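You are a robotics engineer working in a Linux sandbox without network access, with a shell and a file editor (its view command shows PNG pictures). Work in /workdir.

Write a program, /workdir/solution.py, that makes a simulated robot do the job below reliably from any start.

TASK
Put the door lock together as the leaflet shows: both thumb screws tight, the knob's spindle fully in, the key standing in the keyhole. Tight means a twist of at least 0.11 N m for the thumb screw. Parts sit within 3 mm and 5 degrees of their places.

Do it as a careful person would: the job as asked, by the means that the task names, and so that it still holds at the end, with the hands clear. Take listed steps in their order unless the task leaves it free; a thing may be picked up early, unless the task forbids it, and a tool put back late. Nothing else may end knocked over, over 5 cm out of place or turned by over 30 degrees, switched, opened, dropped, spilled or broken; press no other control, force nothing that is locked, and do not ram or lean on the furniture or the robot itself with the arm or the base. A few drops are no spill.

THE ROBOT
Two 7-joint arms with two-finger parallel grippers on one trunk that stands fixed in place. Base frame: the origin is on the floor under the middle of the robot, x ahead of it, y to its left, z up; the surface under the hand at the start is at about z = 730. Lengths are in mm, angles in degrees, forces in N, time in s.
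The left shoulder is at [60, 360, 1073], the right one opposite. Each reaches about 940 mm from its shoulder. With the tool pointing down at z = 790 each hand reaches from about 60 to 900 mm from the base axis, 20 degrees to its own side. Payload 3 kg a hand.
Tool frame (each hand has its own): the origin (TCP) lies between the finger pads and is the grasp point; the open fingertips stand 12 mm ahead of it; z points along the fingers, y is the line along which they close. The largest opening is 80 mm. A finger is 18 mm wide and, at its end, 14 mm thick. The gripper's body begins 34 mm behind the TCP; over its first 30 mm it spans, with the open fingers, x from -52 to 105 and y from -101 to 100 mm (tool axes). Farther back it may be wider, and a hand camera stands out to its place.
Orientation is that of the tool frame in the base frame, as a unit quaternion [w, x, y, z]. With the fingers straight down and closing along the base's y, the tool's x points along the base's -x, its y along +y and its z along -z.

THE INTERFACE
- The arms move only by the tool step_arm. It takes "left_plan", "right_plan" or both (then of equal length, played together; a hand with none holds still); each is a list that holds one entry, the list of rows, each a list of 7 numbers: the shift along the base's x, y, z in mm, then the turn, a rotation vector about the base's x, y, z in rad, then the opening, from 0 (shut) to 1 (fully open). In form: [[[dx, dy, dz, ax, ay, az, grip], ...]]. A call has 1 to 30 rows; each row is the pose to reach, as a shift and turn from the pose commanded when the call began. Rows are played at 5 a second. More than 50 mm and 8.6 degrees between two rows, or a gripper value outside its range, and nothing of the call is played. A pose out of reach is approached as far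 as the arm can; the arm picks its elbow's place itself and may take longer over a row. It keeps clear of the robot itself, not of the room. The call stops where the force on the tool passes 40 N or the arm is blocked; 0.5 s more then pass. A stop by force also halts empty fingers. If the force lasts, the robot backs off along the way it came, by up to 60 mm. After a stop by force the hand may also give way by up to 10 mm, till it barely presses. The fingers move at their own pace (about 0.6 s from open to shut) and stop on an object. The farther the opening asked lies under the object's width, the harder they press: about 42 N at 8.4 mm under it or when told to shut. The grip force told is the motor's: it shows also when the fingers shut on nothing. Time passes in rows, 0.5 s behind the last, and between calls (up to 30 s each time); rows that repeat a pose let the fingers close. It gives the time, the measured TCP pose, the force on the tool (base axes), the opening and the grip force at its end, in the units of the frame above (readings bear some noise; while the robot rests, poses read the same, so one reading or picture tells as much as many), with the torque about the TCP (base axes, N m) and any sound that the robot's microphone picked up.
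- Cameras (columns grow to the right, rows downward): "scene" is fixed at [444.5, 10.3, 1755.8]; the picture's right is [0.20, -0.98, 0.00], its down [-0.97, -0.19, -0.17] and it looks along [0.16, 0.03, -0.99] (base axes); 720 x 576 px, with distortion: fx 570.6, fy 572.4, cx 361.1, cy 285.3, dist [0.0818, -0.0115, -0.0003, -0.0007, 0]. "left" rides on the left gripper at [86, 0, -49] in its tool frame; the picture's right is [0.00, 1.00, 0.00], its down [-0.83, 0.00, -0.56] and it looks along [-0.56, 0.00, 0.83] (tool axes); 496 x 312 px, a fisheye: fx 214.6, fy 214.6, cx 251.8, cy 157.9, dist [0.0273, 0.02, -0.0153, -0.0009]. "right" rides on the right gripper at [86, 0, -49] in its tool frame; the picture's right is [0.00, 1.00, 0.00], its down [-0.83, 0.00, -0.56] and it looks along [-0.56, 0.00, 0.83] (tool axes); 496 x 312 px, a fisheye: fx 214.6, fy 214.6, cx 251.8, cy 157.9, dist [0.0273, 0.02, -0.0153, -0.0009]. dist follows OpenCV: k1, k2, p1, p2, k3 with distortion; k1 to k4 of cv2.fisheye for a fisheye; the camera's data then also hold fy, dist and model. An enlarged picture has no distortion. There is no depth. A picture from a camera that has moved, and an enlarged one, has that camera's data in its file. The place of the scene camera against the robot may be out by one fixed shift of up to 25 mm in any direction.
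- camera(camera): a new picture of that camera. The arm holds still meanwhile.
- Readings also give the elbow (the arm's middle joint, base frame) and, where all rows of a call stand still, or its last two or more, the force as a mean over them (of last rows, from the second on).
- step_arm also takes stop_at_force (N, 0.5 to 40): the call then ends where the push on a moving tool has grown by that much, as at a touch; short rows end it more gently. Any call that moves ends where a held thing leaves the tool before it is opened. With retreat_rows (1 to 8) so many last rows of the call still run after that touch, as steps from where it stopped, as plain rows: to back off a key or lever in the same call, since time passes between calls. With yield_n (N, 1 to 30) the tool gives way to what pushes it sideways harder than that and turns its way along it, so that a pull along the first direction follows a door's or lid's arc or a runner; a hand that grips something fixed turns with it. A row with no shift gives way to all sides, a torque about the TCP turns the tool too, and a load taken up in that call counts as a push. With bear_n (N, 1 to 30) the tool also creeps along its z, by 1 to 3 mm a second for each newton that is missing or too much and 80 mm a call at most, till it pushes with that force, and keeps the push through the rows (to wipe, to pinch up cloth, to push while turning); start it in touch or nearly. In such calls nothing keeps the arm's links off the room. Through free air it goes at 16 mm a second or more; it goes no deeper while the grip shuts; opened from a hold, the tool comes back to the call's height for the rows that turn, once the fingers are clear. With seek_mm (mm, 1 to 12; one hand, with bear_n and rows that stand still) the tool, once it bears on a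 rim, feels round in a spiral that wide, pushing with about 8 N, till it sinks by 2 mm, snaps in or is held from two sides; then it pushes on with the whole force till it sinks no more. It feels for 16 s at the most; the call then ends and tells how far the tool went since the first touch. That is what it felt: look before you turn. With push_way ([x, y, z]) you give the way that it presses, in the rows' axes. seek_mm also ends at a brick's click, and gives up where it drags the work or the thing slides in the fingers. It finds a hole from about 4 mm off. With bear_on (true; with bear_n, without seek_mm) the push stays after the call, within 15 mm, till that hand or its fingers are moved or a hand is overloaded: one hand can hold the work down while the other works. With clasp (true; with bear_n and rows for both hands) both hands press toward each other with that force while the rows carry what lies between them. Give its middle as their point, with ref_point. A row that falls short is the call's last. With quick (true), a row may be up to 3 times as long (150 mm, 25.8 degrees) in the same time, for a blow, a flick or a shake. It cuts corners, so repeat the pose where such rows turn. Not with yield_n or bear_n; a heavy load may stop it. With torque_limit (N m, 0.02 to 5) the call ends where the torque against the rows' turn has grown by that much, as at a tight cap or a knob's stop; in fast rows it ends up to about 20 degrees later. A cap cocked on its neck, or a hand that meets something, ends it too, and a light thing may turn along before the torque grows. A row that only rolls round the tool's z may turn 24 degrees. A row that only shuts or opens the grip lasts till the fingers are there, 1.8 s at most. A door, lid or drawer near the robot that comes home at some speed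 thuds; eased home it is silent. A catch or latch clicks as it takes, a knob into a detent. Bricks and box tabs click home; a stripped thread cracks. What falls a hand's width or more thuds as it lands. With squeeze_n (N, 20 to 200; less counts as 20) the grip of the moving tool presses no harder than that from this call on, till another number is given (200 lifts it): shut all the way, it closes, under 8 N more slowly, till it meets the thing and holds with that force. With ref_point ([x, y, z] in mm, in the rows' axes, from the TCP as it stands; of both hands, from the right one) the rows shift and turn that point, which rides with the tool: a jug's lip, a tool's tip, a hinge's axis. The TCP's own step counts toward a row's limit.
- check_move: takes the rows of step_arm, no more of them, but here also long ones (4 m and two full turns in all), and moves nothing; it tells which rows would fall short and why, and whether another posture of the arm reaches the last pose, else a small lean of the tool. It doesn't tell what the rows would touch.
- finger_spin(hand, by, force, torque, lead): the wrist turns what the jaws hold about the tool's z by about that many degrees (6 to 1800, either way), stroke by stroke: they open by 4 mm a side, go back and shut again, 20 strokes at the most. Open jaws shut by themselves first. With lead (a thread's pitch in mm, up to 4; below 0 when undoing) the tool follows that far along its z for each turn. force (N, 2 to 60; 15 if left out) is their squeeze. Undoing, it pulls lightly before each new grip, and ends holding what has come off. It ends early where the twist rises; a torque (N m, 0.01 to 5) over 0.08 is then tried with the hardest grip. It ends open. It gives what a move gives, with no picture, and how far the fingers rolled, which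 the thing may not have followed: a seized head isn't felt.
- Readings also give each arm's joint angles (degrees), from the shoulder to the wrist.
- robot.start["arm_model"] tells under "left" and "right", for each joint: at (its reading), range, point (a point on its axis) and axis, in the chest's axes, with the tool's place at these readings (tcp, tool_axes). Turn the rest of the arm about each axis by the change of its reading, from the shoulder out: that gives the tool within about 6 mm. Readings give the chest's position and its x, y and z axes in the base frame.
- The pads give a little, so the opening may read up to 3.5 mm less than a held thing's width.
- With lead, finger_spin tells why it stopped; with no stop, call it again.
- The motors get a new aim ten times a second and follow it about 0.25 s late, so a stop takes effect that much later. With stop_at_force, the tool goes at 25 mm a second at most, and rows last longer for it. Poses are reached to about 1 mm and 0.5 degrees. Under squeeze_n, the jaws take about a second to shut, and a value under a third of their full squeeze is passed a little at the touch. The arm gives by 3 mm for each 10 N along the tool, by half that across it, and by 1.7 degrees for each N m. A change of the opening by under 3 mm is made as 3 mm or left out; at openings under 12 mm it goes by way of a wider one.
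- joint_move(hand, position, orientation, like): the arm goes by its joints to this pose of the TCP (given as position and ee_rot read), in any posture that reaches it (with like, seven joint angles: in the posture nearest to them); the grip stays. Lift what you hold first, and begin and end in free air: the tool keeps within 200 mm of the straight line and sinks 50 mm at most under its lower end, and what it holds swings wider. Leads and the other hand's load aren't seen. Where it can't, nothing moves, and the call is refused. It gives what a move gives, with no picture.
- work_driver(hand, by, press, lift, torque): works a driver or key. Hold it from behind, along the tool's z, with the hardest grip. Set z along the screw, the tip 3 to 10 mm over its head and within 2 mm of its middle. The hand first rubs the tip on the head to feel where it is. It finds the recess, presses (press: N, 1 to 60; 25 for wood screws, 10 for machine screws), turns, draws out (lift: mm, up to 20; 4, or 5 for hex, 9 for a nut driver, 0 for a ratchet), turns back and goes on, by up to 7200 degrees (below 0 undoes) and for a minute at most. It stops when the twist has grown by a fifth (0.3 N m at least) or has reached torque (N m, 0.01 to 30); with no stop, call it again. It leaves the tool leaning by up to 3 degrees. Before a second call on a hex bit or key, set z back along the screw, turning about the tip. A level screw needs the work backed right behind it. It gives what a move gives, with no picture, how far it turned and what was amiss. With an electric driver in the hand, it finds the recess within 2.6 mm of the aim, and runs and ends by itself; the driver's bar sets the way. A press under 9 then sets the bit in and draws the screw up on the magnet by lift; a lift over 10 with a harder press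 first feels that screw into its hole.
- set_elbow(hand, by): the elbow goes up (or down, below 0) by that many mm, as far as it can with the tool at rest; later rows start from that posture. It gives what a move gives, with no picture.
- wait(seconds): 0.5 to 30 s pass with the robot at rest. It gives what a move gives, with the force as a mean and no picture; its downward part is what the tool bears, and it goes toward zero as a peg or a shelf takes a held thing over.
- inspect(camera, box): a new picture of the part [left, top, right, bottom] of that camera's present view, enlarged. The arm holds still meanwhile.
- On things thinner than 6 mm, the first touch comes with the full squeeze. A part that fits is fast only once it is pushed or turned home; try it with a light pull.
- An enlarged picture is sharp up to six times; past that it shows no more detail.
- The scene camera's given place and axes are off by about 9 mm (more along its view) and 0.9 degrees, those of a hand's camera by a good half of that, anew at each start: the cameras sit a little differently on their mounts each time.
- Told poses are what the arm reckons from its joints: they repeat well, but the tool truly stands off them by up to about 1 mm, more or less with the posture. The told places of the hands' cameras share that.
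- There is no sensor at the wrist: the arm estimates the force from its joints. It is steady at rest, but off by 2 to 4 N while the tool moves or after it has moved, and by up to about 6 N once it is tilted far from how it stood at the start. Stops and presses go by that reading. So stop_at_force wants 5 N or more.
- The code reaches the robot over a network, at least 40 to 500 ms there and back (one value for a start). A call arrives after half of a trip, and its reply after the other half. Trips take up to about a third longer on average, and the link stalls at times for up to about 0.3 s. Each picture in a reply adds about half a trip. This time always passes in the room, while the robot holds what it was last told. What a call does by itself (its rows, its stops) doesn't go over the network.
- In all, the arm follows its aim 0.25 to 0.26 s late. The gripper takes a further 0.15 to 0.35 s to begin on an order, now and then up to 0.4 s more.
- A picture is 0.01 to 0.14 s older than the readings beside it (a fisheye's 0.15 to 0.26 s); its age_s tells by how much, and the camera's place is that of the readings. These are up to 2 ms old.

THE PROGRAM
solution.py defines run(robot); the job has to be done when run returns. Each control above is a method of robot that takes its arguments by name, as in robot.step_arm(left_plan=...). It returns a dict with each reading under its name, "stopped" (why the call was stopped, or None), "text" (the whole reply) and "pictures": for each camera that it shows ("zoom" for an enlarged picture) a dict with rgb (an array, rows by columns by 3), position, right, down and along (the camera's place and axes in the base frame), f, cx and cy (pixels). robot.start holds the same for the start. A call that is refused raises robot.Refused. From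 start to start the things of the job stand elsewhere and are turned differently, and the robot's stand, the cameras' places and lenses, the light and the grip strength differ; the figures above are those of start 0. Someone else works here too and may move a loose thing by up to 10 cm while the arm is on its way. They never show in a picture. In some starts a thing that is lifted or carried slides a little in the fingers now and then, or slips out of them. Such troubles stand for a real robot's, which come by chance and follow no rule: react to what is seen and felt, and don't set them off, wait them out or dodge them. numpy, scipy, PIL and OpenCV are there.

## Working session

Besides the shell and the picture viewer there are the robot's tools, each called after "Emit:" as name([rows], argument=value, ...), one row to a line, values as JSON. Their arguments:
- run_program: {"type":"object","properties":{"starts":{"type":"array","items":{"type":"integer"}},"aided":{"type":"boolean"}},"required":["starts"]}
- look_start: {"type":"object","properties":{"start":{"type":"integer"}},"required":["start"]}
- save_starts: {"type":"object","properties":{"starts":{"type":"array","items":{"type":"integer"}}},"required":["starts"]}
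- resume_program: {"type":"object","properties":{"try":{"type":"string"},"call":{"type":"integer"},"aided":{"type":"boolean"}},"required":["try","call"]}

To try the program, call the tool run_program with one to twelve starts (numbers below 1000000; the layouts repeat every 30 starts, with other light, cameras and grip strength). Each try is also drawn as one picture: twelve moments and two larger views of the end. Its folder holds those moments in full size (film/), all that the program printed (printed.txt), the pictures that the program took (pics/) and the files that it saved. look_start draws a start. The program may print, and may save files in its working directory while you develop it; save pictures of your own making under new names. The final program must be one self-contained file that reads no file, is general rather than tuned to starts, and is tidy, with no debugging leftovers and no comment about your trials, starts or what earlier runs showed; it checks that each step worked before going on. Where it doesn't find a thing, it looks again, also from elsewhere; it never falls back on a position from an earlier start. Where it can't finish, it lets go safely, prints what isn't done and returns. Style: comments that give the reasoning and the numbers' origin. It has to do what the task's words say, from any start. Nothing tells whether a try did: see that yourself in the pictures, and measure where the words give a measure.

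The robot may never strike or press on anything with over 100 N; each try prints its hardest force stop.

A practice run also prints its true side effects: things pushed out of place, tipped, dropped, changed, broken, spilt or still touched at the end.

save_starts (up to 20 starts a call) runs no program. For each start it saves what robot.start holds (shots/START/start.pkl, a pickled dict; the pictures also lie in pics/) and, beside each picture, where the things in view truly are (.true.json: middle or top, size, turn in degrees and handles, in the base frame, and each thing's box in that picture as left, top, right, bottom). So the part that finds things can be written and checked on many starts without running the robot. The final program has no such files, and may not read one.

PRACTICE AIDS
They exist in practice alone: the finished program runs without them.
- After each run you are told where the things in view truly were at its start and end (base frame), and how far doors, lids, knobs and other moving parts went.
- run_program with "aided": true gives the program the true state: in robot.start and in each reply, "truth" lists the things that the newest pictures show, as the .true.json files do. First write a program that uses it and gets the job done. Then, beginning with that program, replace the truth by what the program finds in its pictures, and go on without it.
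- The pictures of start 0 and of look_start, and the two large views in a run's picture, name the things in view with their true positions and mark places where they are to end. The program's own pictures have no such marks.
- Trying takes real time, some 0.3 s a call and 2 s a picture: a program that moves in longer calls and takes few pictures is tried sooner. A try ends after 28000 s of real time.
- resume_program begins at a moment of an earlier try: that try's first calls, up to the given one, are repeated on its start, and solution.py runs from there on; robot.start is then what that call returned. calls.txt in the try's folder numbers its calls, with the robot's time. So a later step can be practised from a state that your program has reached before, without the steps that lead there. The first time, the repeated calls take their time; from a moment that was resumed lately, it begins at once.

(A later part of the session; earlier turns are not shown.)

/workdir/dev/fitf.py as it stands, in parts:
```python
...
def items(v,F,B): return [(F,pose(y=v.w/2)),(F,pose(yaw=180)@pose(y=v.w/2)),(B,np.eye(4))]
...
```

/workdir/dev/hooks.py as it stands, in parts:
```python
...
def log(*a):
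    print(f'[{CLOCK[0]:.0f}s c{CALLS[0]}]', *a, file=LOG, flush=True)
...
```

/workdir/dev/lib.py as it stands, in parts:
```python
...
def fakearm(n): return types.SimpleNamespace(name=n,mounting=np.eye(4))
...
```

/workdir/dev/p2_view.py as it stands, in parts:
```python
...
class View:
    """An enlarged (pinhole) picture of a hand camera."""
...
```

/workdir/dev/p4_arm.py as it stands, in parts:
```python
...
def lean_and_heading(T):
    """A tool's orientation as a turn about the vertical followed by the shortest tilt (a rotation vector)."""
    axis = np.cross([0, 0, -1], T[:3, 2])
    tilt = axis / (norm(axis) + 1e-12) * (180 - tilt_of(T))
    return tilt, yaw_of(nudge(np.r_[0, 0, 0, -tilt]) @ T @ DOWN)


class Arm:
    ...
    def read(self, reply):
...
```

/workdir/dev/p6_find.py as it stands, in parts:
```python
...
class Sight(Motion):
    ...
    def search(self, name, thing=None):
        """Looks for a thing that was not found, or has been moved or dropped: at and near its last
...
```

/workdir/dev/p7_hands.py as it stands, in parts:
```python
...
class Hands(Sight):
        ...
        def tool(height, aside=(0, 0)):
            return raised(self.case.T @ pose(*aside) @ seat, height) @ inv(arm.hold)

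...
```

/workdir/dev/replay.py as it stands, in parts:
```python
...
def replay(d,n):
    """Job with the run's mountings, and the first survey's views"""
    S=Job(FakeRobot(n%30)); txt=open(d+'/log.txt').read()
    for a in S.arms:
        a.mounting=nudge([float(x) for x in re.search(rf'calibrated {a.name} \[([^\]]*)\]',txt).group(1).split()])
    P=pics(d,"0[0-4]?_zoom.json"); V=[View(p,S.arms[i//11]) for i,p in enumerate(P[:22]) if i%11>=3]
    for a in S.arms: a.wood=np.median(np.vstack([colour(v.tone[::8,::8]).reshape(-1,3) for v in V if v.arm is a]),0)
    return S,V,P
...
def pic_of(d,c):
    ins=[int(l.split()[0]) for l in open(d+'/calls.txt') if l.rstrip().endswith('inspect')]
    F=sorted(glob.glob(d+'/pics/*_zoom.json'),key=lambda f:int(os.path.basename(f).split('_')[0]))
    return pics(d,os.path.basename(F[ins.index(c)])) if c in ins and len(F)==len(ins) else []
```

```bash
cd /workdir; for d in runs/030_*; do echo $d; awk '/\] review/{p=1;n=0} p&&/fit/{n++; if(n<=9) printf "%s:%s/%s/%s ", $4,$5,($6~/^v/?$7:$8),($6~/^v/?$8:$9)} /checkpoint|find again/{if(p)print ""; p=0} END{print ""}' $d/log.txt; done; grep -A14 -m1 "\] review" runs/030_start145/log.txt | cut -c1-170
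```

```text
runs/030_start121
405:case/n2976/s0.70 406:lever/n830/s0.73 407:lever/n837/s0.72 408:latch/n1105/s0.72 409:latch/n868/s0.79 410:follower/n310/s0.77 411:follower/n243/s0.79 412:spring/n694/s0.52 413:spring/n669/s0.54 
500:cover/n2666/s0.68 501:knob/n187/s0.58 502:knob/n188/s0.64 503:key/n204/s0.55 504:key/n197/s0.62 
runs/030_start123
274:case/n2382/s0.71 275:lever/n564/s0.74 276:lever/n562/s0.79 277:latch/n755/s0.69 278:latch/n641/s0.80 279:follower/n292/s0.63 280:follower/n244/s0.74 281:spring/n501/s0.49 282:spring/n531/s0.53 
370:cover/n2964/s0.80 371:knob/n206/s0.72 372:knob/n206/s0.74 373:key/n212/s0.55 374:key/n213/s0.56 
runs/030_start127
480:case/n1793/s0.79 481:lever/n394/s0.69 482:lever/n389/s0.76 483:latch/n681/s0.73 484:latch/n684/s0.73 485:follower/n193/s0.68 486:follower/n185/s0.71 487:spring/n326/s0.49 488:spring/n328/s0.53 
585:cover/n2628/s0.66 586:knob/n191/s0.58 587:knob/n191/s0.71 
630:cover/n2648/s0.61 631:knob/n190/s0.51 632:knob/n192/s0.68 
675:cover/n2658/s0.67 676:knob/n191/s0.54 677:knob/n192/s0.73 

runs/030_start129
293:case/n3408/s0.64 294:lever/n807/s0.75 295:lever/n805/s0.75 296:latch/n1260/s0.61 297:latch/n1256/s0.65 298:follower/n387/s0.64 299:follower/n398/s0.68 300:spring/n690/s0.65 301:spring/n652/s0.65 
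386:cover/n2641/s0.71 387:knob/n185/s0.63 388:knob/n187/s0.70 389:key/n188/s0.56 390:key/n192/s0.62 
runs/030_start135
304:case/n2329/s0.71 305:lever/n579/s0.61 306:lever/n542/s0.61 307:latch/n835/s0.69 308:latch/n698/s0.80 309:follower/n306/s0.69 310:follower/n280/s0.68 311:spring/n483/s0.50 312:spring/n478/s0.57 
443:cover/n2562/s0.78 444:knob/n180/s0.68 445:knob/n180/s0.70 446:key/n201/s0.59 447:key/n202/s0.60 
runs/030_start144
284:case/n1976/s0.72 285:lever/n423/s0.73 286:lever/n426/s0.77 287:latch/n705/s0.69 288:latch/n640/s0.72 289:follower/n197/s0.73 290:follower/n164/s0.80 291:spring/n343/s0.45 292:spring/n353/s0.50 
379:cover/n2945/s0.57 380:knob/n211/s0.54 381:knob/n223/s0.74 
424:cover/n2955/s0.75 425:knob/n207/s0.63 426:knob/n204/s0.74 427:key/n173/s0.54 428:key/n173/s0.60 
runs/030_start145
292:case/n2878/s0.68 293:lever/n771/s0.71 294:lever/n724/s0.76 295:latch/n1043/s0.50 296:latch/n979/s0.64 
341:case/n2868/s0.74 342:lever/n771/s0.75 343:lever/n813/s0.80 344:latch/n1025/s0.51 345:latch/n953/s0.68 
390:case/n2866/s0.63 391:lever/n722/s0.67 392:lever/n771/s0.68 393:latch/n1043/s0.49 394:latch/n910/s0.63 

runs/030_start147
318:case/n2381/s0.73 319:lever/n570/s0.68 320:lever/n603/s0.71 321:latch/n907/s0.72 322:latch/n912/s0.72 323:follower/n274/s0.70 324:follower/n266/s0.71 325:spring/n511/s0.53 326:spring/n502/s0.55 
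419:cover/n2602/s0.75 420:knob/n182/s0.72 421:knob/n182/s0.72 422:key/n189/s0.56 423:key/n184/s0.57 
[405s c398] review range(3, 7)
[417s c405]   fit 292 case  v4 n2878 s0.68 d [ 0.11  0.31 -0.05 -0.03  0.01 -0.01] sd [0.07 0.08 0.18 0.22 0.24 0.07]
[417s c405]   fit 293 lever  v4 n771 s0.71 d [-0.08  0.01  0.27 -0.04 -0.02  0.18] sd [0.06 0.08 0.34 0.39 0.39 0.15]
[417s c405]   fit 294 lever  v4 n724 s0.76 d [-0.15  0.12  1.08 -1.2  -0.02  0.23] sd [0.07 0.11 0.56 1.78 1.91 0.18]
[417s c405]   fit 295 latch bolt  v4 n1043 s0.50 d [-0.22  0.24  0.13  0.17 -0.02 -0.  ] sd [0.1  0.12 0.27 0.35 0.37 0.11]
[417s c405]   fit 296 latch bolt  v4 n979 s0.64 d [-0.22  0.07  0.25  3.05 -3.76 -0.06] sd [0.12 0.2  0.39 0.75 0.7  0.14]
[417s c405] find again latch bolt [659.55 120.86 740.23]
[435s c413]   fit 297 latch bolt  v3 n848 s0.58 d [-0.18 -0.08  0.57  0.72 -0.87 -0.06] sd [0.11 0.14 0.25 0.5  0.82 0.12]
[435s c413]   fit 298 latch bolt  v3 n817 s0.55 d [ 1.46 -1.53  0.06  6.82  0.16 -0.47] sd [0.13 0.2  0.25 0.55 0.84 0.12]
[435s c413]   fit 299 latch bolt  v3 n776 s0.46 d [-2.08  1.85  1.43 -2.43 -7.71 -0.11] sd [0.11 0.15 0.31 0.65 1.07 0.14]
[435s c413]   fit 300 latch bolt  v3 n874 s0.40 d [-1.28 -0.62 -1.74  6.52 -5.37 -1.59] sd [0.15 0.22 0.4  0.6  0.96 0.17]
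[435s c413]   fit 301 latch bolt  v3 n856 s0.35 d [-1.44 -1.41 -4.12 -4.55 -2.96  4.58] sd [0.13 0.17 0.35 0.71 1.21 0.16]
[435s c413]   fit 302 latch bolt  v3 n897 s0.24 d [ -0.58  -1.21   1.9   11.16 -14.48  -1.14] sd [0.18 0.24 0.4  0.87 1.4  0.23]
[435s c413]   fit 303 latch bolt  v3 n857 s0.46 d [-1.73 -1.51 -2.71 -9.2  11.38  2.11] sd [0.12 0.17 0.29 0.53 0.97 0.12]
[435s c413]   fit 304 latch bolt  v3 n566 s0.32 d [ 1.57 -4.38  1.25  5.07 10.99 -5.  ] sd [0.15 0.19 0.49 0.86 1.96 0.19]
```

```bash
cd /workdir && grep -v '  fit' runs/030_start121/log.txt | grep -n -B8 -A8 "TROUBLE" | cut -c1-230 | head -70; grep -h "unw" runs/030_*/log.txt | head -30
```

```text
1-[63s c45] calibrated right [ 2.85 -3.65  2.11 -0.72  0.24  0.04] [692.82  50.97 729.28] 122.5 True
2-[82s c53] calibrated left [-1.52 -2.55  3.06  0.17 -0.31 -0.42] [694.11  49.34 730.88] 122.5 True
3-[126s c73] found [('leaflet', [976.0, 141.0, 862.0], -7), ('case', [694.0, 49.0, 743.0], 123), ('cover', [816.0, -305.0, 745.0], -88), ('screw holder', [680.0, -291.0, 747.0], -108), ('thumb screw', [704.0, -219.0, 766.0], -108)
4-[126s c73] workplace [672.  45.] -90 []
5-[126s c73] == case right cost 0.0 at [694.  49. 743.] tilt 0 grasp [ 0.  53.6 19. ] [  0.   0.   0. 180.] 11.8 0 wind 1
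6:[135s c77] TROUBLE the case is not where it was
7-[138s c79] find again case [694.11  49.34 743.01]
8-[153s c85] found again case [694.12  49.35 742.45] tilt 0
9-[153s c85] workplace [672.  45.] -90 []
10-[153s c85] == case right cost 0.0 at [694.  49. 742.] tilt 0 grasp [ 0.  53.6 19. ] [  0.   0.   0. 180.] 11.8 0 wind 1
11-[159s c86] unwind left 272
12-[164s c87] unwound 15
13-[178s c103]   held [0. 0. 0. 0. 0. 0.] None
14-[178s c103] set_down case [672.  45. 730.] tilt 0
--
75-[412s c423]   held [-35.7   14.6   10.73  -0.06   0.41  -0.31] None
76-[416s c427]   ! step_arm {'stop_at_force': 7} stopped in row 7 (right hand): the force on the tool changed by as much as was asked
77-[416s c428]   held [-36.68  15.17   7.31   0.13  -0.15   0.18] stopped in row 7 (right hand): the force on the tool changed by as much as was asked; the commanded pose now lies on the row's line, as far along as the tool got
78-[418s c434]   held [-36.26  14.92  11.71   0.16  -0.12   0.13] None
79-[422s c438]   ! step_arm {'stop_at_force': 7} stopped in row 7 (right hand): the force on the tool changed by as much as was asked
80-[422s c439]   held [-35.27  15.38   7.22   0.2   -0.13   0.12] stopped in row 7 (right hand): the force on the tool changed by as much as was asked; the commanded pose now lies on the row's line, as far along as the tool got
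81-[424s c445]   held [-36.63  15.15  10.84   0.08  -0.16   0.07] None
82-[428s c450]   held [-36.14  17.15   7.17  -0.33  -0.02   0.01] None
83:[430s c457] TROUBLE the right hand did not get where it was sent (None)
84-[431s c458] set_down follower [638. 157. 730.] tilt 0
85-[443s c464] find again case [673.09  45.8  741.67]
86-[448s c465] unwind right 64
87-[449s c466] unwound 15
88-[460s c471] found again case [673.9   44.3  742.27] tilt 0
89-[460s c471] find again follower [638.   162.   738.43]
90-[477s c479] examined follower [638.   162.   738.43] -> [639.05 161.3  738.72] tilt 1 s 0.76
91-[477s c479] found again follower [639.05 161.3  738.72] tilt 1
[159s c86] unwind left 272
[164s c87] unwound 15
[199s c118] unwind right 69
[200s c119] unwound 15
[448s c465] unwind right 64
[449s c466] unwound 15
[574s c576] unwind left 114
[576s c577] unwound 7
[1093s c805] unwind left 272
[1099s c806] unwound 15
[436s c354] unwind left 74
[438s c355] unwound 16
[1014s c586] unwind left 96
[1016s c587] unwound 15
[358s c267] unwind left 65
[360s c268] unwound 1
[681s c484] unwind left 264
[686s c485] unwound 6
[405s c328] unwind left 248
[410s c329] unwound 22
[466s c375] unwind left 83
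[468s c376] unwound 14
[504s c430] unwind right 76
[506s c431] unwound 2
[981s c571] unwind right 63
[982s c572] unwound 0
[1000s c578] unwind left 271
[1004s c579] unwound 15
[173s c91] unwind left 119
[176s c92] unwound 5
```

```bash
cd /workdir && awk '/c73\] == case/{p=1} p{print; n++} n>6{exit}' runs/030_start121/log.txt | cut -c1-170; awk '/== follower/{p=1} p{print} /TROUBLE the right/{if(p)exit}' runs/030_start121/log.txt | grep -v "follower hand" | cut -c1-150; grep -A12 "== follower" runs/030_start121/log.txt | tail -3 | cut -c1-150;  grep -v "  fit" runs/030_start121/log.txt | awk '/found again follower/{p=1} p{print; n++} n>12{exit}' | cut -c1-150
```

```text
[126s c73] == case right cost 0.0 at [694.  49. 743.] tilt 0 grasp [ 0.  53.6 19. ] [  0.   0.   0. 180.] 11.8 0 wind 1
[135s c77]   fit 157 case  v2 n1848 s0.41 d [-1.05  1.   -0.73  0.    0.1  -0.09] sd [0.2  0.16 0.35 0.23 0.26 0.14]
[135s c77] TROUBLE the case is not where it was
[138s c79] find again case [694.11  49.34 743.01]
[153s c85]   fit 158 case  v2 n1697 s0.76 d [ 0.    0.01 -0.55  0.03  0.01  0.05] sd [0.1  0.11 0.2  0.17 0.18 0.09]
[153s c85] found again case [694.12  49.35 742.45] tilt 0
[153s c85] workplace [672.  45.] -90 []
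[360s c355] == follower right cost 2.0 at [ 685. -128.  738.] tilt 0 grasp [-0.  -0.  24.3] [ 0. -0.  0. 90.] 26.8 0 wind 15
[371s c358]   fit 257 follower  v1 n301 s0.84 d [-0.23  0.89  0.08  0.03  0.01  0.27] sd [0.16 0.35 0.67 0.29 0.29 0.89]
[373s c360]   fit 258 follower  v2 n698 s0.75 d [ 0.03  0.29  0.78  0.02 -0.   -0.19] sd [0.12 0.25 0.33 0.28 0.28 0.65]
[379s c365] insert follower
[384s c367]   held [-36.06  14.72  24.62  -0.41   0.13  -0.19] None
[384s c369]   fit 264 case  v2 n1500 s0.79 d [-0.77  1.64 -0.84  0.03  0.06 -0.03] sd [0.09 0.12 0.13 0.11 0.1  0.09]
[386s c371]   held [-35.72  15.33  11.99   0.31   0.04   0.31] None
[386s c373]   fit 267 case  v2 n1372 s0.76 d [-0.06 -0.34 -0.11  0.01  0.02 -0.07] sd [0.11 0.11 0.11 0.08 0.08 0.1 ]
[389s c375]   ! step_arm {'stop_at_force': 7} stopped in row 6 (right hand): the force on the tool changed by as much as was asked
[389s c376]   held [-36.29  15.49   7.63  -0.31   0.07  -0.18] stopped in row 6 (right hand): the force on the tool changed by as much as was asked; t
[389s c379]   fit 270 case  v3 n1874 s0.77 d [0.06 0.   0.26 0.01 0.   0.02] sd [0.1  0.1  0.1  0.07 0.08 0.09]
[392s c382]   held [-36.31  15.49  11.04   0.06  -0.3   -0.24] None
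[392s c384]   fit 273 case  v2 n1367 s0.77 d [ 0.01  0.13  0.03  0.02  0.01 -0.01] sd [0.11 0.1  0.11 0.08 0.08 0.1 ]
[394s c385]   ! step_arm {'stop_at_force': 7} stopped in row 6 (right hand): the force on the tool changed by as much as was asked
[394s c386]   held [-36.16  15.34   7.21   0.44  -0.03  -0.12] stopped in row 6 (right hand): the force on the tool changed by as much as was asked; t
[394s c389]   fit 276 case  v3 n1857 s0.76 d [-0.12 -0.12  0.02  0.    0.02  0.02] sd [0.09 0.1  0.09 0.07 0.07 0.09]
[396s c392]   held [-36.48  15.27  10.74   0.46  -0.03  -0.17] None
[396s c394]   fit 279 case  v2 n1361 s0.78 d [ 0.08  0.19  0.01  0.01  0.01 -0.  ] sd [0.1  0.1  0.11 0.08 0.08 0.1 ]
[400s c396]   ! step_arm {'stop_at_force': 7} stopped in row 6 (right hand): the force on the tool changed by as much as was asked
[400s c397]   held [-35.53  15.07   7.1   -0.06   0.    -0.26] stopped in row 6 (right hand): the force on the tool changed by as much as was asked; t
[400s c400]   fit 282 case  v3 n1851 s0.78 d [-0.1  -0.11 -0.03 -0.    0.    0.01] sd [0.09 0.1  0.09 0.07 0.08 0.09]
[402s c403]   held [-35.46  15.23  11.88  -0.04   0.03  -0.33] None
[402s c405]   fit 285 case  v2 n1379 s0.78 d [ 0.14 -0.12  0.11 -0.01 -0.01  0.02] sd [0.11 0.1  0.11 0.08 0.08 0.1 ]
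[405s c406]   ! step_arm {'stop_at_force': 7} stopped in row 7 (right hand): the force on the tool changed by as much as was asked
[405s c407]   held [-37.06  15.64   7.38   0.33  -0.21   0.14] stopped in row 7 (right hand): the force on the tool changed by as much as was asked; t
[405s c410]   fit 288 case  v3 n1838 s0.78 d [-0.1   0.3   0.1   0.   -0.   -0.03] sd [0.09 0.1  0.09 0.07 0.08 0.1 ]
[407s c413]   held [-36.19  15.13  11.59   0.27  -0.2    0.15] None
[407s c415]   fit 291 case  v2 n1352 s0.78 d [ 0.11 -0.14 -0.16  0.    0.01 -0.02] sd [0.11 0.11 0.11 0.08 0.09 0.1 ]
[410s c416]   ! step_arm {'stop_at_force': 7} stopped in row 6 (right hand): the force on the tool changed by as much as was asked
[410s c417]   held [-36.23  15.52   7.31  -0.2   -0.32  -0.21] stopped in row 6 (right hand): the force on the tool changed by as much as was asked; t
[410s c420]   fit 294 case  v3 n1877 s0.77 d [ 0.07 -0.07  0.07  0.01  0.01  0.05] sd [0.1  0.1  0.09 0.07 0.08 0.09]
[412s c423]   held [-35.7   14.6   10.73  -0.06   0.41  -0.31] None
[412s c425]   fit 297 case  v2 n1362 s0.77 d [-0.14 -0.03 -0.19  0.    0.01 -0.03] sd [0.1  0.11 0.11 0.08 0.08 0.1 ]
[416s c427]   ! step_arm {'stop_at_force': 7} stopped in row 7 (right hand): the force on the tool changed by as much as was asked
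[416s c428]   held [-36.68  15.17   7.31   0.13  -0.15   0.18] stopped in row 7 (right hand): the force on the tool changed by as much as was asked; t
[416s c431]   fit 300 case  v3 n1827 s0.77 d [-0.01  0.16  0.1   0.01  0.01  0.01] sd [0.09 0.1  0.09 0.07 0.08 0.09]
[418s c434]   held [-36.26  14.92  11.71   0.16  -0.12   0.13] None
[418s c436]   fit 303 case  v2 n1354 s0.78 d [ 0.01 -0.25 -0.03 -0.   -0.   -0.01] sd [0.1  0.11 0.12 0.08 0.08 0.1 ]
[422s c438]   ! step_arm {'stop_at_force': 7} stopped in row 7 (right hand): the force on the tool changed by as much as was asked
[422s c439]   held [-35.27  15.38   7.22   0.2   -0.13   0.12] stopped in row 7 (right hand): the force on the tool changed by as much as was asked; t
[422s c442]   fit 306 case  v3 n1841 s0.77 d [ 0.12  0.1   0.    0.01 -0.01  0.  ] sd [0.09 0.1  0.1  0.07 0.08 0.09]
[424s c445]   held [-36.63  15.15  10.84   0.08  -0.16   0.07] None
[424s c447]   fit 309 case  v2 n1348 s0.78 d [-0.14  0.05  0.02 -0.   -0.   -0.  ] sd [0.1  0.1  0.11 0.08 0.08 0.1 ]
[428s c450]   held [-36.14  17.15   7.17  -0.33  -0.02   0.01] None
[428s c456]   fit 312 case  v6 n2087 s0.77 d [ 0.45  0.19 -0.13 -0.   -0.01  0.05] sd [0.06 0.07 0.07 0.06 0.07 0.06]
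[430s c457] TROUBLE the right hand did not get where it was sent (None)
[505s c494]   fit 363 follower hand v1 n379 s0.88 d [ 0.04  0.   -0.02  0.03 -0.06  0.06] sd [0.35 0.14 0.25 0.5  0.74 0.87]
[505s c494]   fit 364 follower hand v1 n376 s0.88 d [ 0.18  0.01 -0.1   0.11 -0.19  0.51] sd [0.59 0.17 0.41 0.85 0.96 1.38]
[505s c494]   held [-36.67  15.33  11.37  -0.15  -0.23  -0.34] None
[477s c479] found again follower [639.05 161.3  738.72] tilt 1
[477s c479] == follower left cost 2.0 at [639. 161. 739.] tilt 1 grasp [-0.   0.  24.3] [ 0. -0.  0.  0.] 26.8 0 wind 20
[498s c488] insert follower
[504s c490]   held [-36.3   14.95  25.98   0.26   0.13   0.18] None
[505s c494]   held [-36.67  15.33  11.37  -0.15  -0.23  -0.34] None
[508s c498]   ! step_arm {'stop_at_force': 7} stopped in row 5 (left hand): the force on the tool changed by as much as was asked
[508s c499]   held [-35.55  15.55   6.95  -0.11  -0.16   0.1 ] stopped in row 5 (left hand): the force on the tool changed by as much as was asked; th
[511s c504]   held [-35.96  15.49  11.12   0.24   0.11  -0.  ] None
[513s c507]   ! step_arm {'stop_at_force': 7} stopped in row 5 (left hand): the force on the tool changed by as much as was asked
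[513s c508]   held [-36.05  16.15   6.82   0.26   0.13  -0.11] stopped in row 5 (left hand): the force on the tool changed by as much as was asked; th
[516s c513]   held [-35.85  15.2   10.84  -0.16  -0.22  -0.14] None
[519s c516]   ! step_arm {'stop_at_force': 7} stopped in row 6 (left hand): the force on the tool changed by as much as was asked
[519s c517]   held [-35.3   16.17   7.03  -0.1   -0.17  -0.25] stopped in row 6 (left hand): the force on the tool changed by as much as was asked; th
```

```bash
cd /workdir && awk '/== latch/{p=1} p{print} /== follower/{exit}' runs/030_start127/log.txt | grep -v "  fit" | cut -c1-130
```

```text
[258s c172] == latch bolt left cost 4.5 at [655. 399. 737.] tilt 0 grasp [36.  -0.  13.5] [  0.   0.   0. 180.] 31.0 0 wind 8
[275s c181] insert latch bolt
[283s c184]   held [51.74 33.93 39.71  0.03  0.03  0.15] None
[285s c187]   held [52.77 34.84 24.25  0.17 -0.15 -0.34] None
[288s c189]   ! step_arm {'stop_at_force': 7} stopped in row 5 (left hand): the force on the tool changed by as much as was asked
[288s c190]   held [52.64 33.89 20.67 -0.11 -0.04 -0.05] stopped in row 5 (left hand): the force on the tool changed by as much as
[290s c194]   held [52.32 34.19 24.7  -0.05 -0.1  -0.12] None
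[293s c196]   ! step_arm {'stop_at_force': 7} stopped in row 6 (left hand): the force on the tool changed by as much as was asked
[293s c197]   held [53.2  33.65 20.89 -0.08 -0.01 -0.1 ] stopped in row 6 (left hand): the force on the tool changed by as much as
[296s c201]   held [52.68 33.86 24.29 -0.04 -0.07 -0.01] None
[299s c203]   ! step_arm {'stop_at_force': 7} stopped in row 6 (left hand): the force on the tool changed by as much as was asked
[299s c204]   held [52.96 33.96 20.68 -0.3   0.05 -0.08] stopped in row 6 (left hand): the force on the tool changed by as much as
[302s c208]   held [52.78 33.86 24.3   0.18 -0.35  0.41] None
[304s c210]   ! step_arm {'stop_at_force': 7} stopped in row 5 (left hand): the force on the tool changed by as much as was asked
[304s c211]   held [52.69 33.83 20.74 -0.   -0.17  0.25] stopped in row 5 (left hand): the force on the tool changed by as much as
[307s c215]   held [51.84 34.35 24.34  0.17  0.16 -0.23] None
[309s c217]   ! step_arm {'stop_at_force': 7} stopped in row 5 (left hand): the force on the tool changed by as much as was asked
[309s c218]   held [52.   33.9  19.97  0.17  0.15 -0.23] stopped in row 5 (left hand): the force on the tool changed by as much as
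[313s c222]   held [51.74 34.01 24.64 -0.32  0.1   0.24] None
[316s c224]   ! step_arm {'stop_at_force': 7} stopped in row 6 (left hand): the force on the tool changed by as much as was asked
[316s c225]   held [52.31 33.13 20.93 -0.03 -0.04  0.23] stopped in row 6 (left hand): the force on the tool changed by as much as
[318s c229]   held [52.27 33.67 24.2   0.02 -0.11  0.29] None
[322s c232]   ! step_arm {'stop_at_force': 7} stopped in row 6 (left hand): the force on the tool changed by as much as was asked
[322s c233]   held [52.76 33.81 20.45 -0.25 -0.15 -0.32] stopped in row 6 (left hand): the force on the tool changed by as much as
[326s c237]   held [52.76 34.05 24.61  0.39  0.05 -0.35] None
[329s c240]   ! step_arm {'stop_at_force': 7} stopped in row 5 (left hand): the force on the tool changed by as much as was asked
[329s c241]   held [52.23 34.92 20.7  -0.14  0.19 -0.3 ] stopped in row 5 (left hand): the force on the tool changed by as much as
[332s c245]   held [52.52 34.62 24.66 -0.11  0.09  0.09] None
[335s c248]   ! step_arm {'stop_at_force': 7} stopped in row 5 (left hand): the force on the tool changed by as much as was asked
[335s c249]   held [51.95 33.89 20.71 -0.16  0.21  0.17] stopped in row 5 (left hand): the force on the tool changed by as much as
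[338s c253]   held [52.23 33.97 24.22 -0.13  0.14  0.18] None
[342s c256]   ! step_arm {'stop_at_force': 7} stopped in row 5 (left hand): the force on the tool changed by as much as was asked
[342s c257]   held [52.12 32.3  20.63 -0.16  0.03  0.2 ] stopped in row 5 (left hand): the force on the tool changed by as much as
[344s c259] TROUBLE the latch bolt does not go in
[345s c260] set_down latch bolt [544.  18. 730.] tilt 0
[354s c266] find again case [647.92  -1.18 742.15]
[358s c267] unwind left 65
[360s c268] unwound 1
[389s c281] examined case [647.92  -1.18 742.15] -> [648.11   0.15 741.63] tilt 0 s 0.67
[389s c281] found again case [648.11   0.15 741.63] tilt 0
[389s c281] find again latch bolt [546.   -18.   736.78]
[404s c288] examined latch bolt [546.   -18.   736.78] -> [547.1  -16.12 736.97] tilt 1 s 0.66
[404s c288] found again latch bolt [547.1  -16.12 736.97] tilt 1
[404s c288] == latch bolt right cost 3.5 at [547. -16. 737.] tilt 1 grasp [36.   0.  13.5] [ 0. -0.  0.  0.] 31.0 0 wind 28
[422s c302] insert latch bolt
[425s c306]   held [51.35 34.29 40.39 -0.34  1.09  0.52] None
[428s c314]   held [51.88 34.29 24.45  0.08  0.71  0.14] None
[434s c323]   held [52.84 33.95  3.27  0.07 -0.16 -0.03] None
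[440s c336] seated latch bolt [ 0.39 -0.37  0.54 -0.   -0.26 -0.17]
[440s c336] ## checkpoint 5 call 336
[440s c336] == follower right cost 2.0 at [598. 161. 738.] tilt 0 grasp [-0.  -0.  24.3] [ 0. -0.  0. 30.] 26.8 0 wind 5
```

```bash
cd /workdir; sed -n '444,462p' runs/030_start121/calls.txt | cut -c1-250; grep -E " c4(4[5-9]|5[0-8])\]" runs/030_start121/log.txt | cut -c1-170; grep -v "  fit" runs/030_start121/log.txt | awk '/c517\]/{p=1} p{print; n++} n>9{exit}' | cut -c1-110; python3 - <<'EOF'
exec(open('/workdir/dev/replay.py').read())
for c in (444,445,446,447,450,451):
    P=pic_of('runs/030_start121',c)
    if P:
        v=View(P[0],fakearm('r')); print(c,v.tool[:3,3],np.r_[lean_and_heading(v.tool)])
EOF
```

```text
444 424.4 s step_arm
445 424.4 s inspect
446 424.6 s inspect
447 424.7 s inspect
448 425.8 s step_arm
449 427.8 s step_arm
450 427.9 s inspect
451 428.0 s inspect
452 428.1 s inspect
453 428.2 s inspect
454 428.3 s inspect
455 428.4 s inspect
456 428.5 s inspect
457 429.8 s step_arm
458 431.1 s step_arm
459 436.5 s step_arm
460 436.6 s inspect
461 437.6 s step_arm
462 439.8 s step_arm
[424s c445]   fit 307 follower hand v1 n330 s0.87 d [-0.01 -0.02 -0.02  0.01  0.12  0.04] sd [0.35 0.14 0.24 0.5  0.62 1.09]
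[424s c445]   fit 308 follower hand v1 n328 s0.88 d [-0.09 -0.03 -0.   -0.09  0.39  0.72] sd [0.62 0.19 0.42 0.79 0.7  2.15]
[424s c445]   held [-36.63  15.15  10.84   0.08  -0.16   0.07] None
[424s c447]   fit 309 case  v2 n1348 s0.78 d [-0.14  0.05  0.02 -0.   -0.   -0.  ] sd [0.1  0.1  0.11 0.08 0.08 0.1 ]
[428s c450]   fit 310 follower hand v1 n327 s0.89 d [ 0.    0.   -0.03  0.01  0.1   0.03] sd [0.35 0.14 0.24 0.5  0.6  1.07]
[428s c450]   fit 311 follower hand v1 n326 s0.90 d [ 0.09  0.07 -0.11  0.08  0.15 -1.48] sd [0.59 0.17 0.4  0.78 0.75 2.17]
[428s c450]   held [-36.14  17.15   7.17  -0.33  -0.02   0.01] None
[428s c456]   fit 312 case  v6 n2087 s0.77 d [ 0.45  0.19 -0.13 -0.   -0.01  0.05] sd [0.06 0.07 0.07 0.06 0.07 0.06]
[430s c457] TROUBLE the right hand did not get where it was sent (None)
[431s c458] set_down follower [638. 157. 730.] tilt 0
[519s c517]   held [-35.3   16.17   7.03  -0.1   -0.17  -0.25] stopped in row 6 (left hand): the force on the 
[522s c522]   held [-36.35  15.36  10.03   0.27   0.11  -0.22] None
[524s c525]   ! step_arm {'stop_at_force': 7} stopped in row 6 (left hand): the force on the tool changed by a
[524s c526]   held [-36.18  15.27   3.78  -0.13  -0.16  -0.4 ] stopped in row 6 (left hand): the force on the 
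[528s c533] seated follower [ 0.14  0.48  0.36 -0.09  0.08 -0.23]
[528s c533] ## checkpoint 6 call 533
[528s c533] == spring left cost 4.4 at [612. 224. 738.] tilt 0 grasp [-0.   0.  21.5] [ 0. -0.  0.  0.] 21.3 4
[541s c542] insert spring
[546s c544]   held [11.35 11.58 42.68  0.32  0.28 -0.18] None
[548s c550]   held [12.07 12.03 27.47 -0.01  0.01 -0.36] None
445 [687.42  81.96 765.59] [ 0.1  -0.39  0.    0.52]
446 [687.43  81.96 765.59] [ 0.1  -0.39  0.    0.52]
447 [687.43  81.96 765.59] [ 0.1  -0.39  0.    0.52]
450 [689.46  81.46 761.92] [ 0.25 -0.08  0.    0.5 ]
451 [689.36  81.46 761.92] [ 0.25 -0.08  0.    0.5 ]
```

```bash
cd /workdir && python3 - <<'EOF'
import re,glob,collections
S=collections.defaultdict(list)
for f in sorted(glob.glob('runs/030_*/log.txt')):
    cur=None
    for l in open(f):
        m=re.search(r'\] insert (.*)',l)
        if m: cur=[m.group(1),0,0]; S[m.group(1)].append(cur)
        elif cur and '  held' in l: cur[1]+=1
        elif cur and ('seated' in l or 'TROUBLE' in l): cur[2]='TROUBLE' in l; cur=None
for k,v in S.items(): print(k,' '.join(f"{(c[1]-1)//2}{'!' if c[2] else ''}" for c in v))
EOF
```

```text
dead bolt 1 1 1 1 3 1 1 2
lever 1 1 1 1 1 1 1 1 1 1 1 1 1 1 1 1 1 1 1 1 1 1 1 1
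latch bolt 2 2 10! 1 1 1 2 1 5
follower 8! 4 1 2 1 2 1 1 1
spring 1 1 1 1 1 1 1 1
cover 1 1 1 1 -1! 1 1 1
thumb screw 1 1 1 1 1 2 1 1 1 1 1 1 1 1
knob 1 1 1 1 1 1 1
key 1 1 1 1 1 1 1
```

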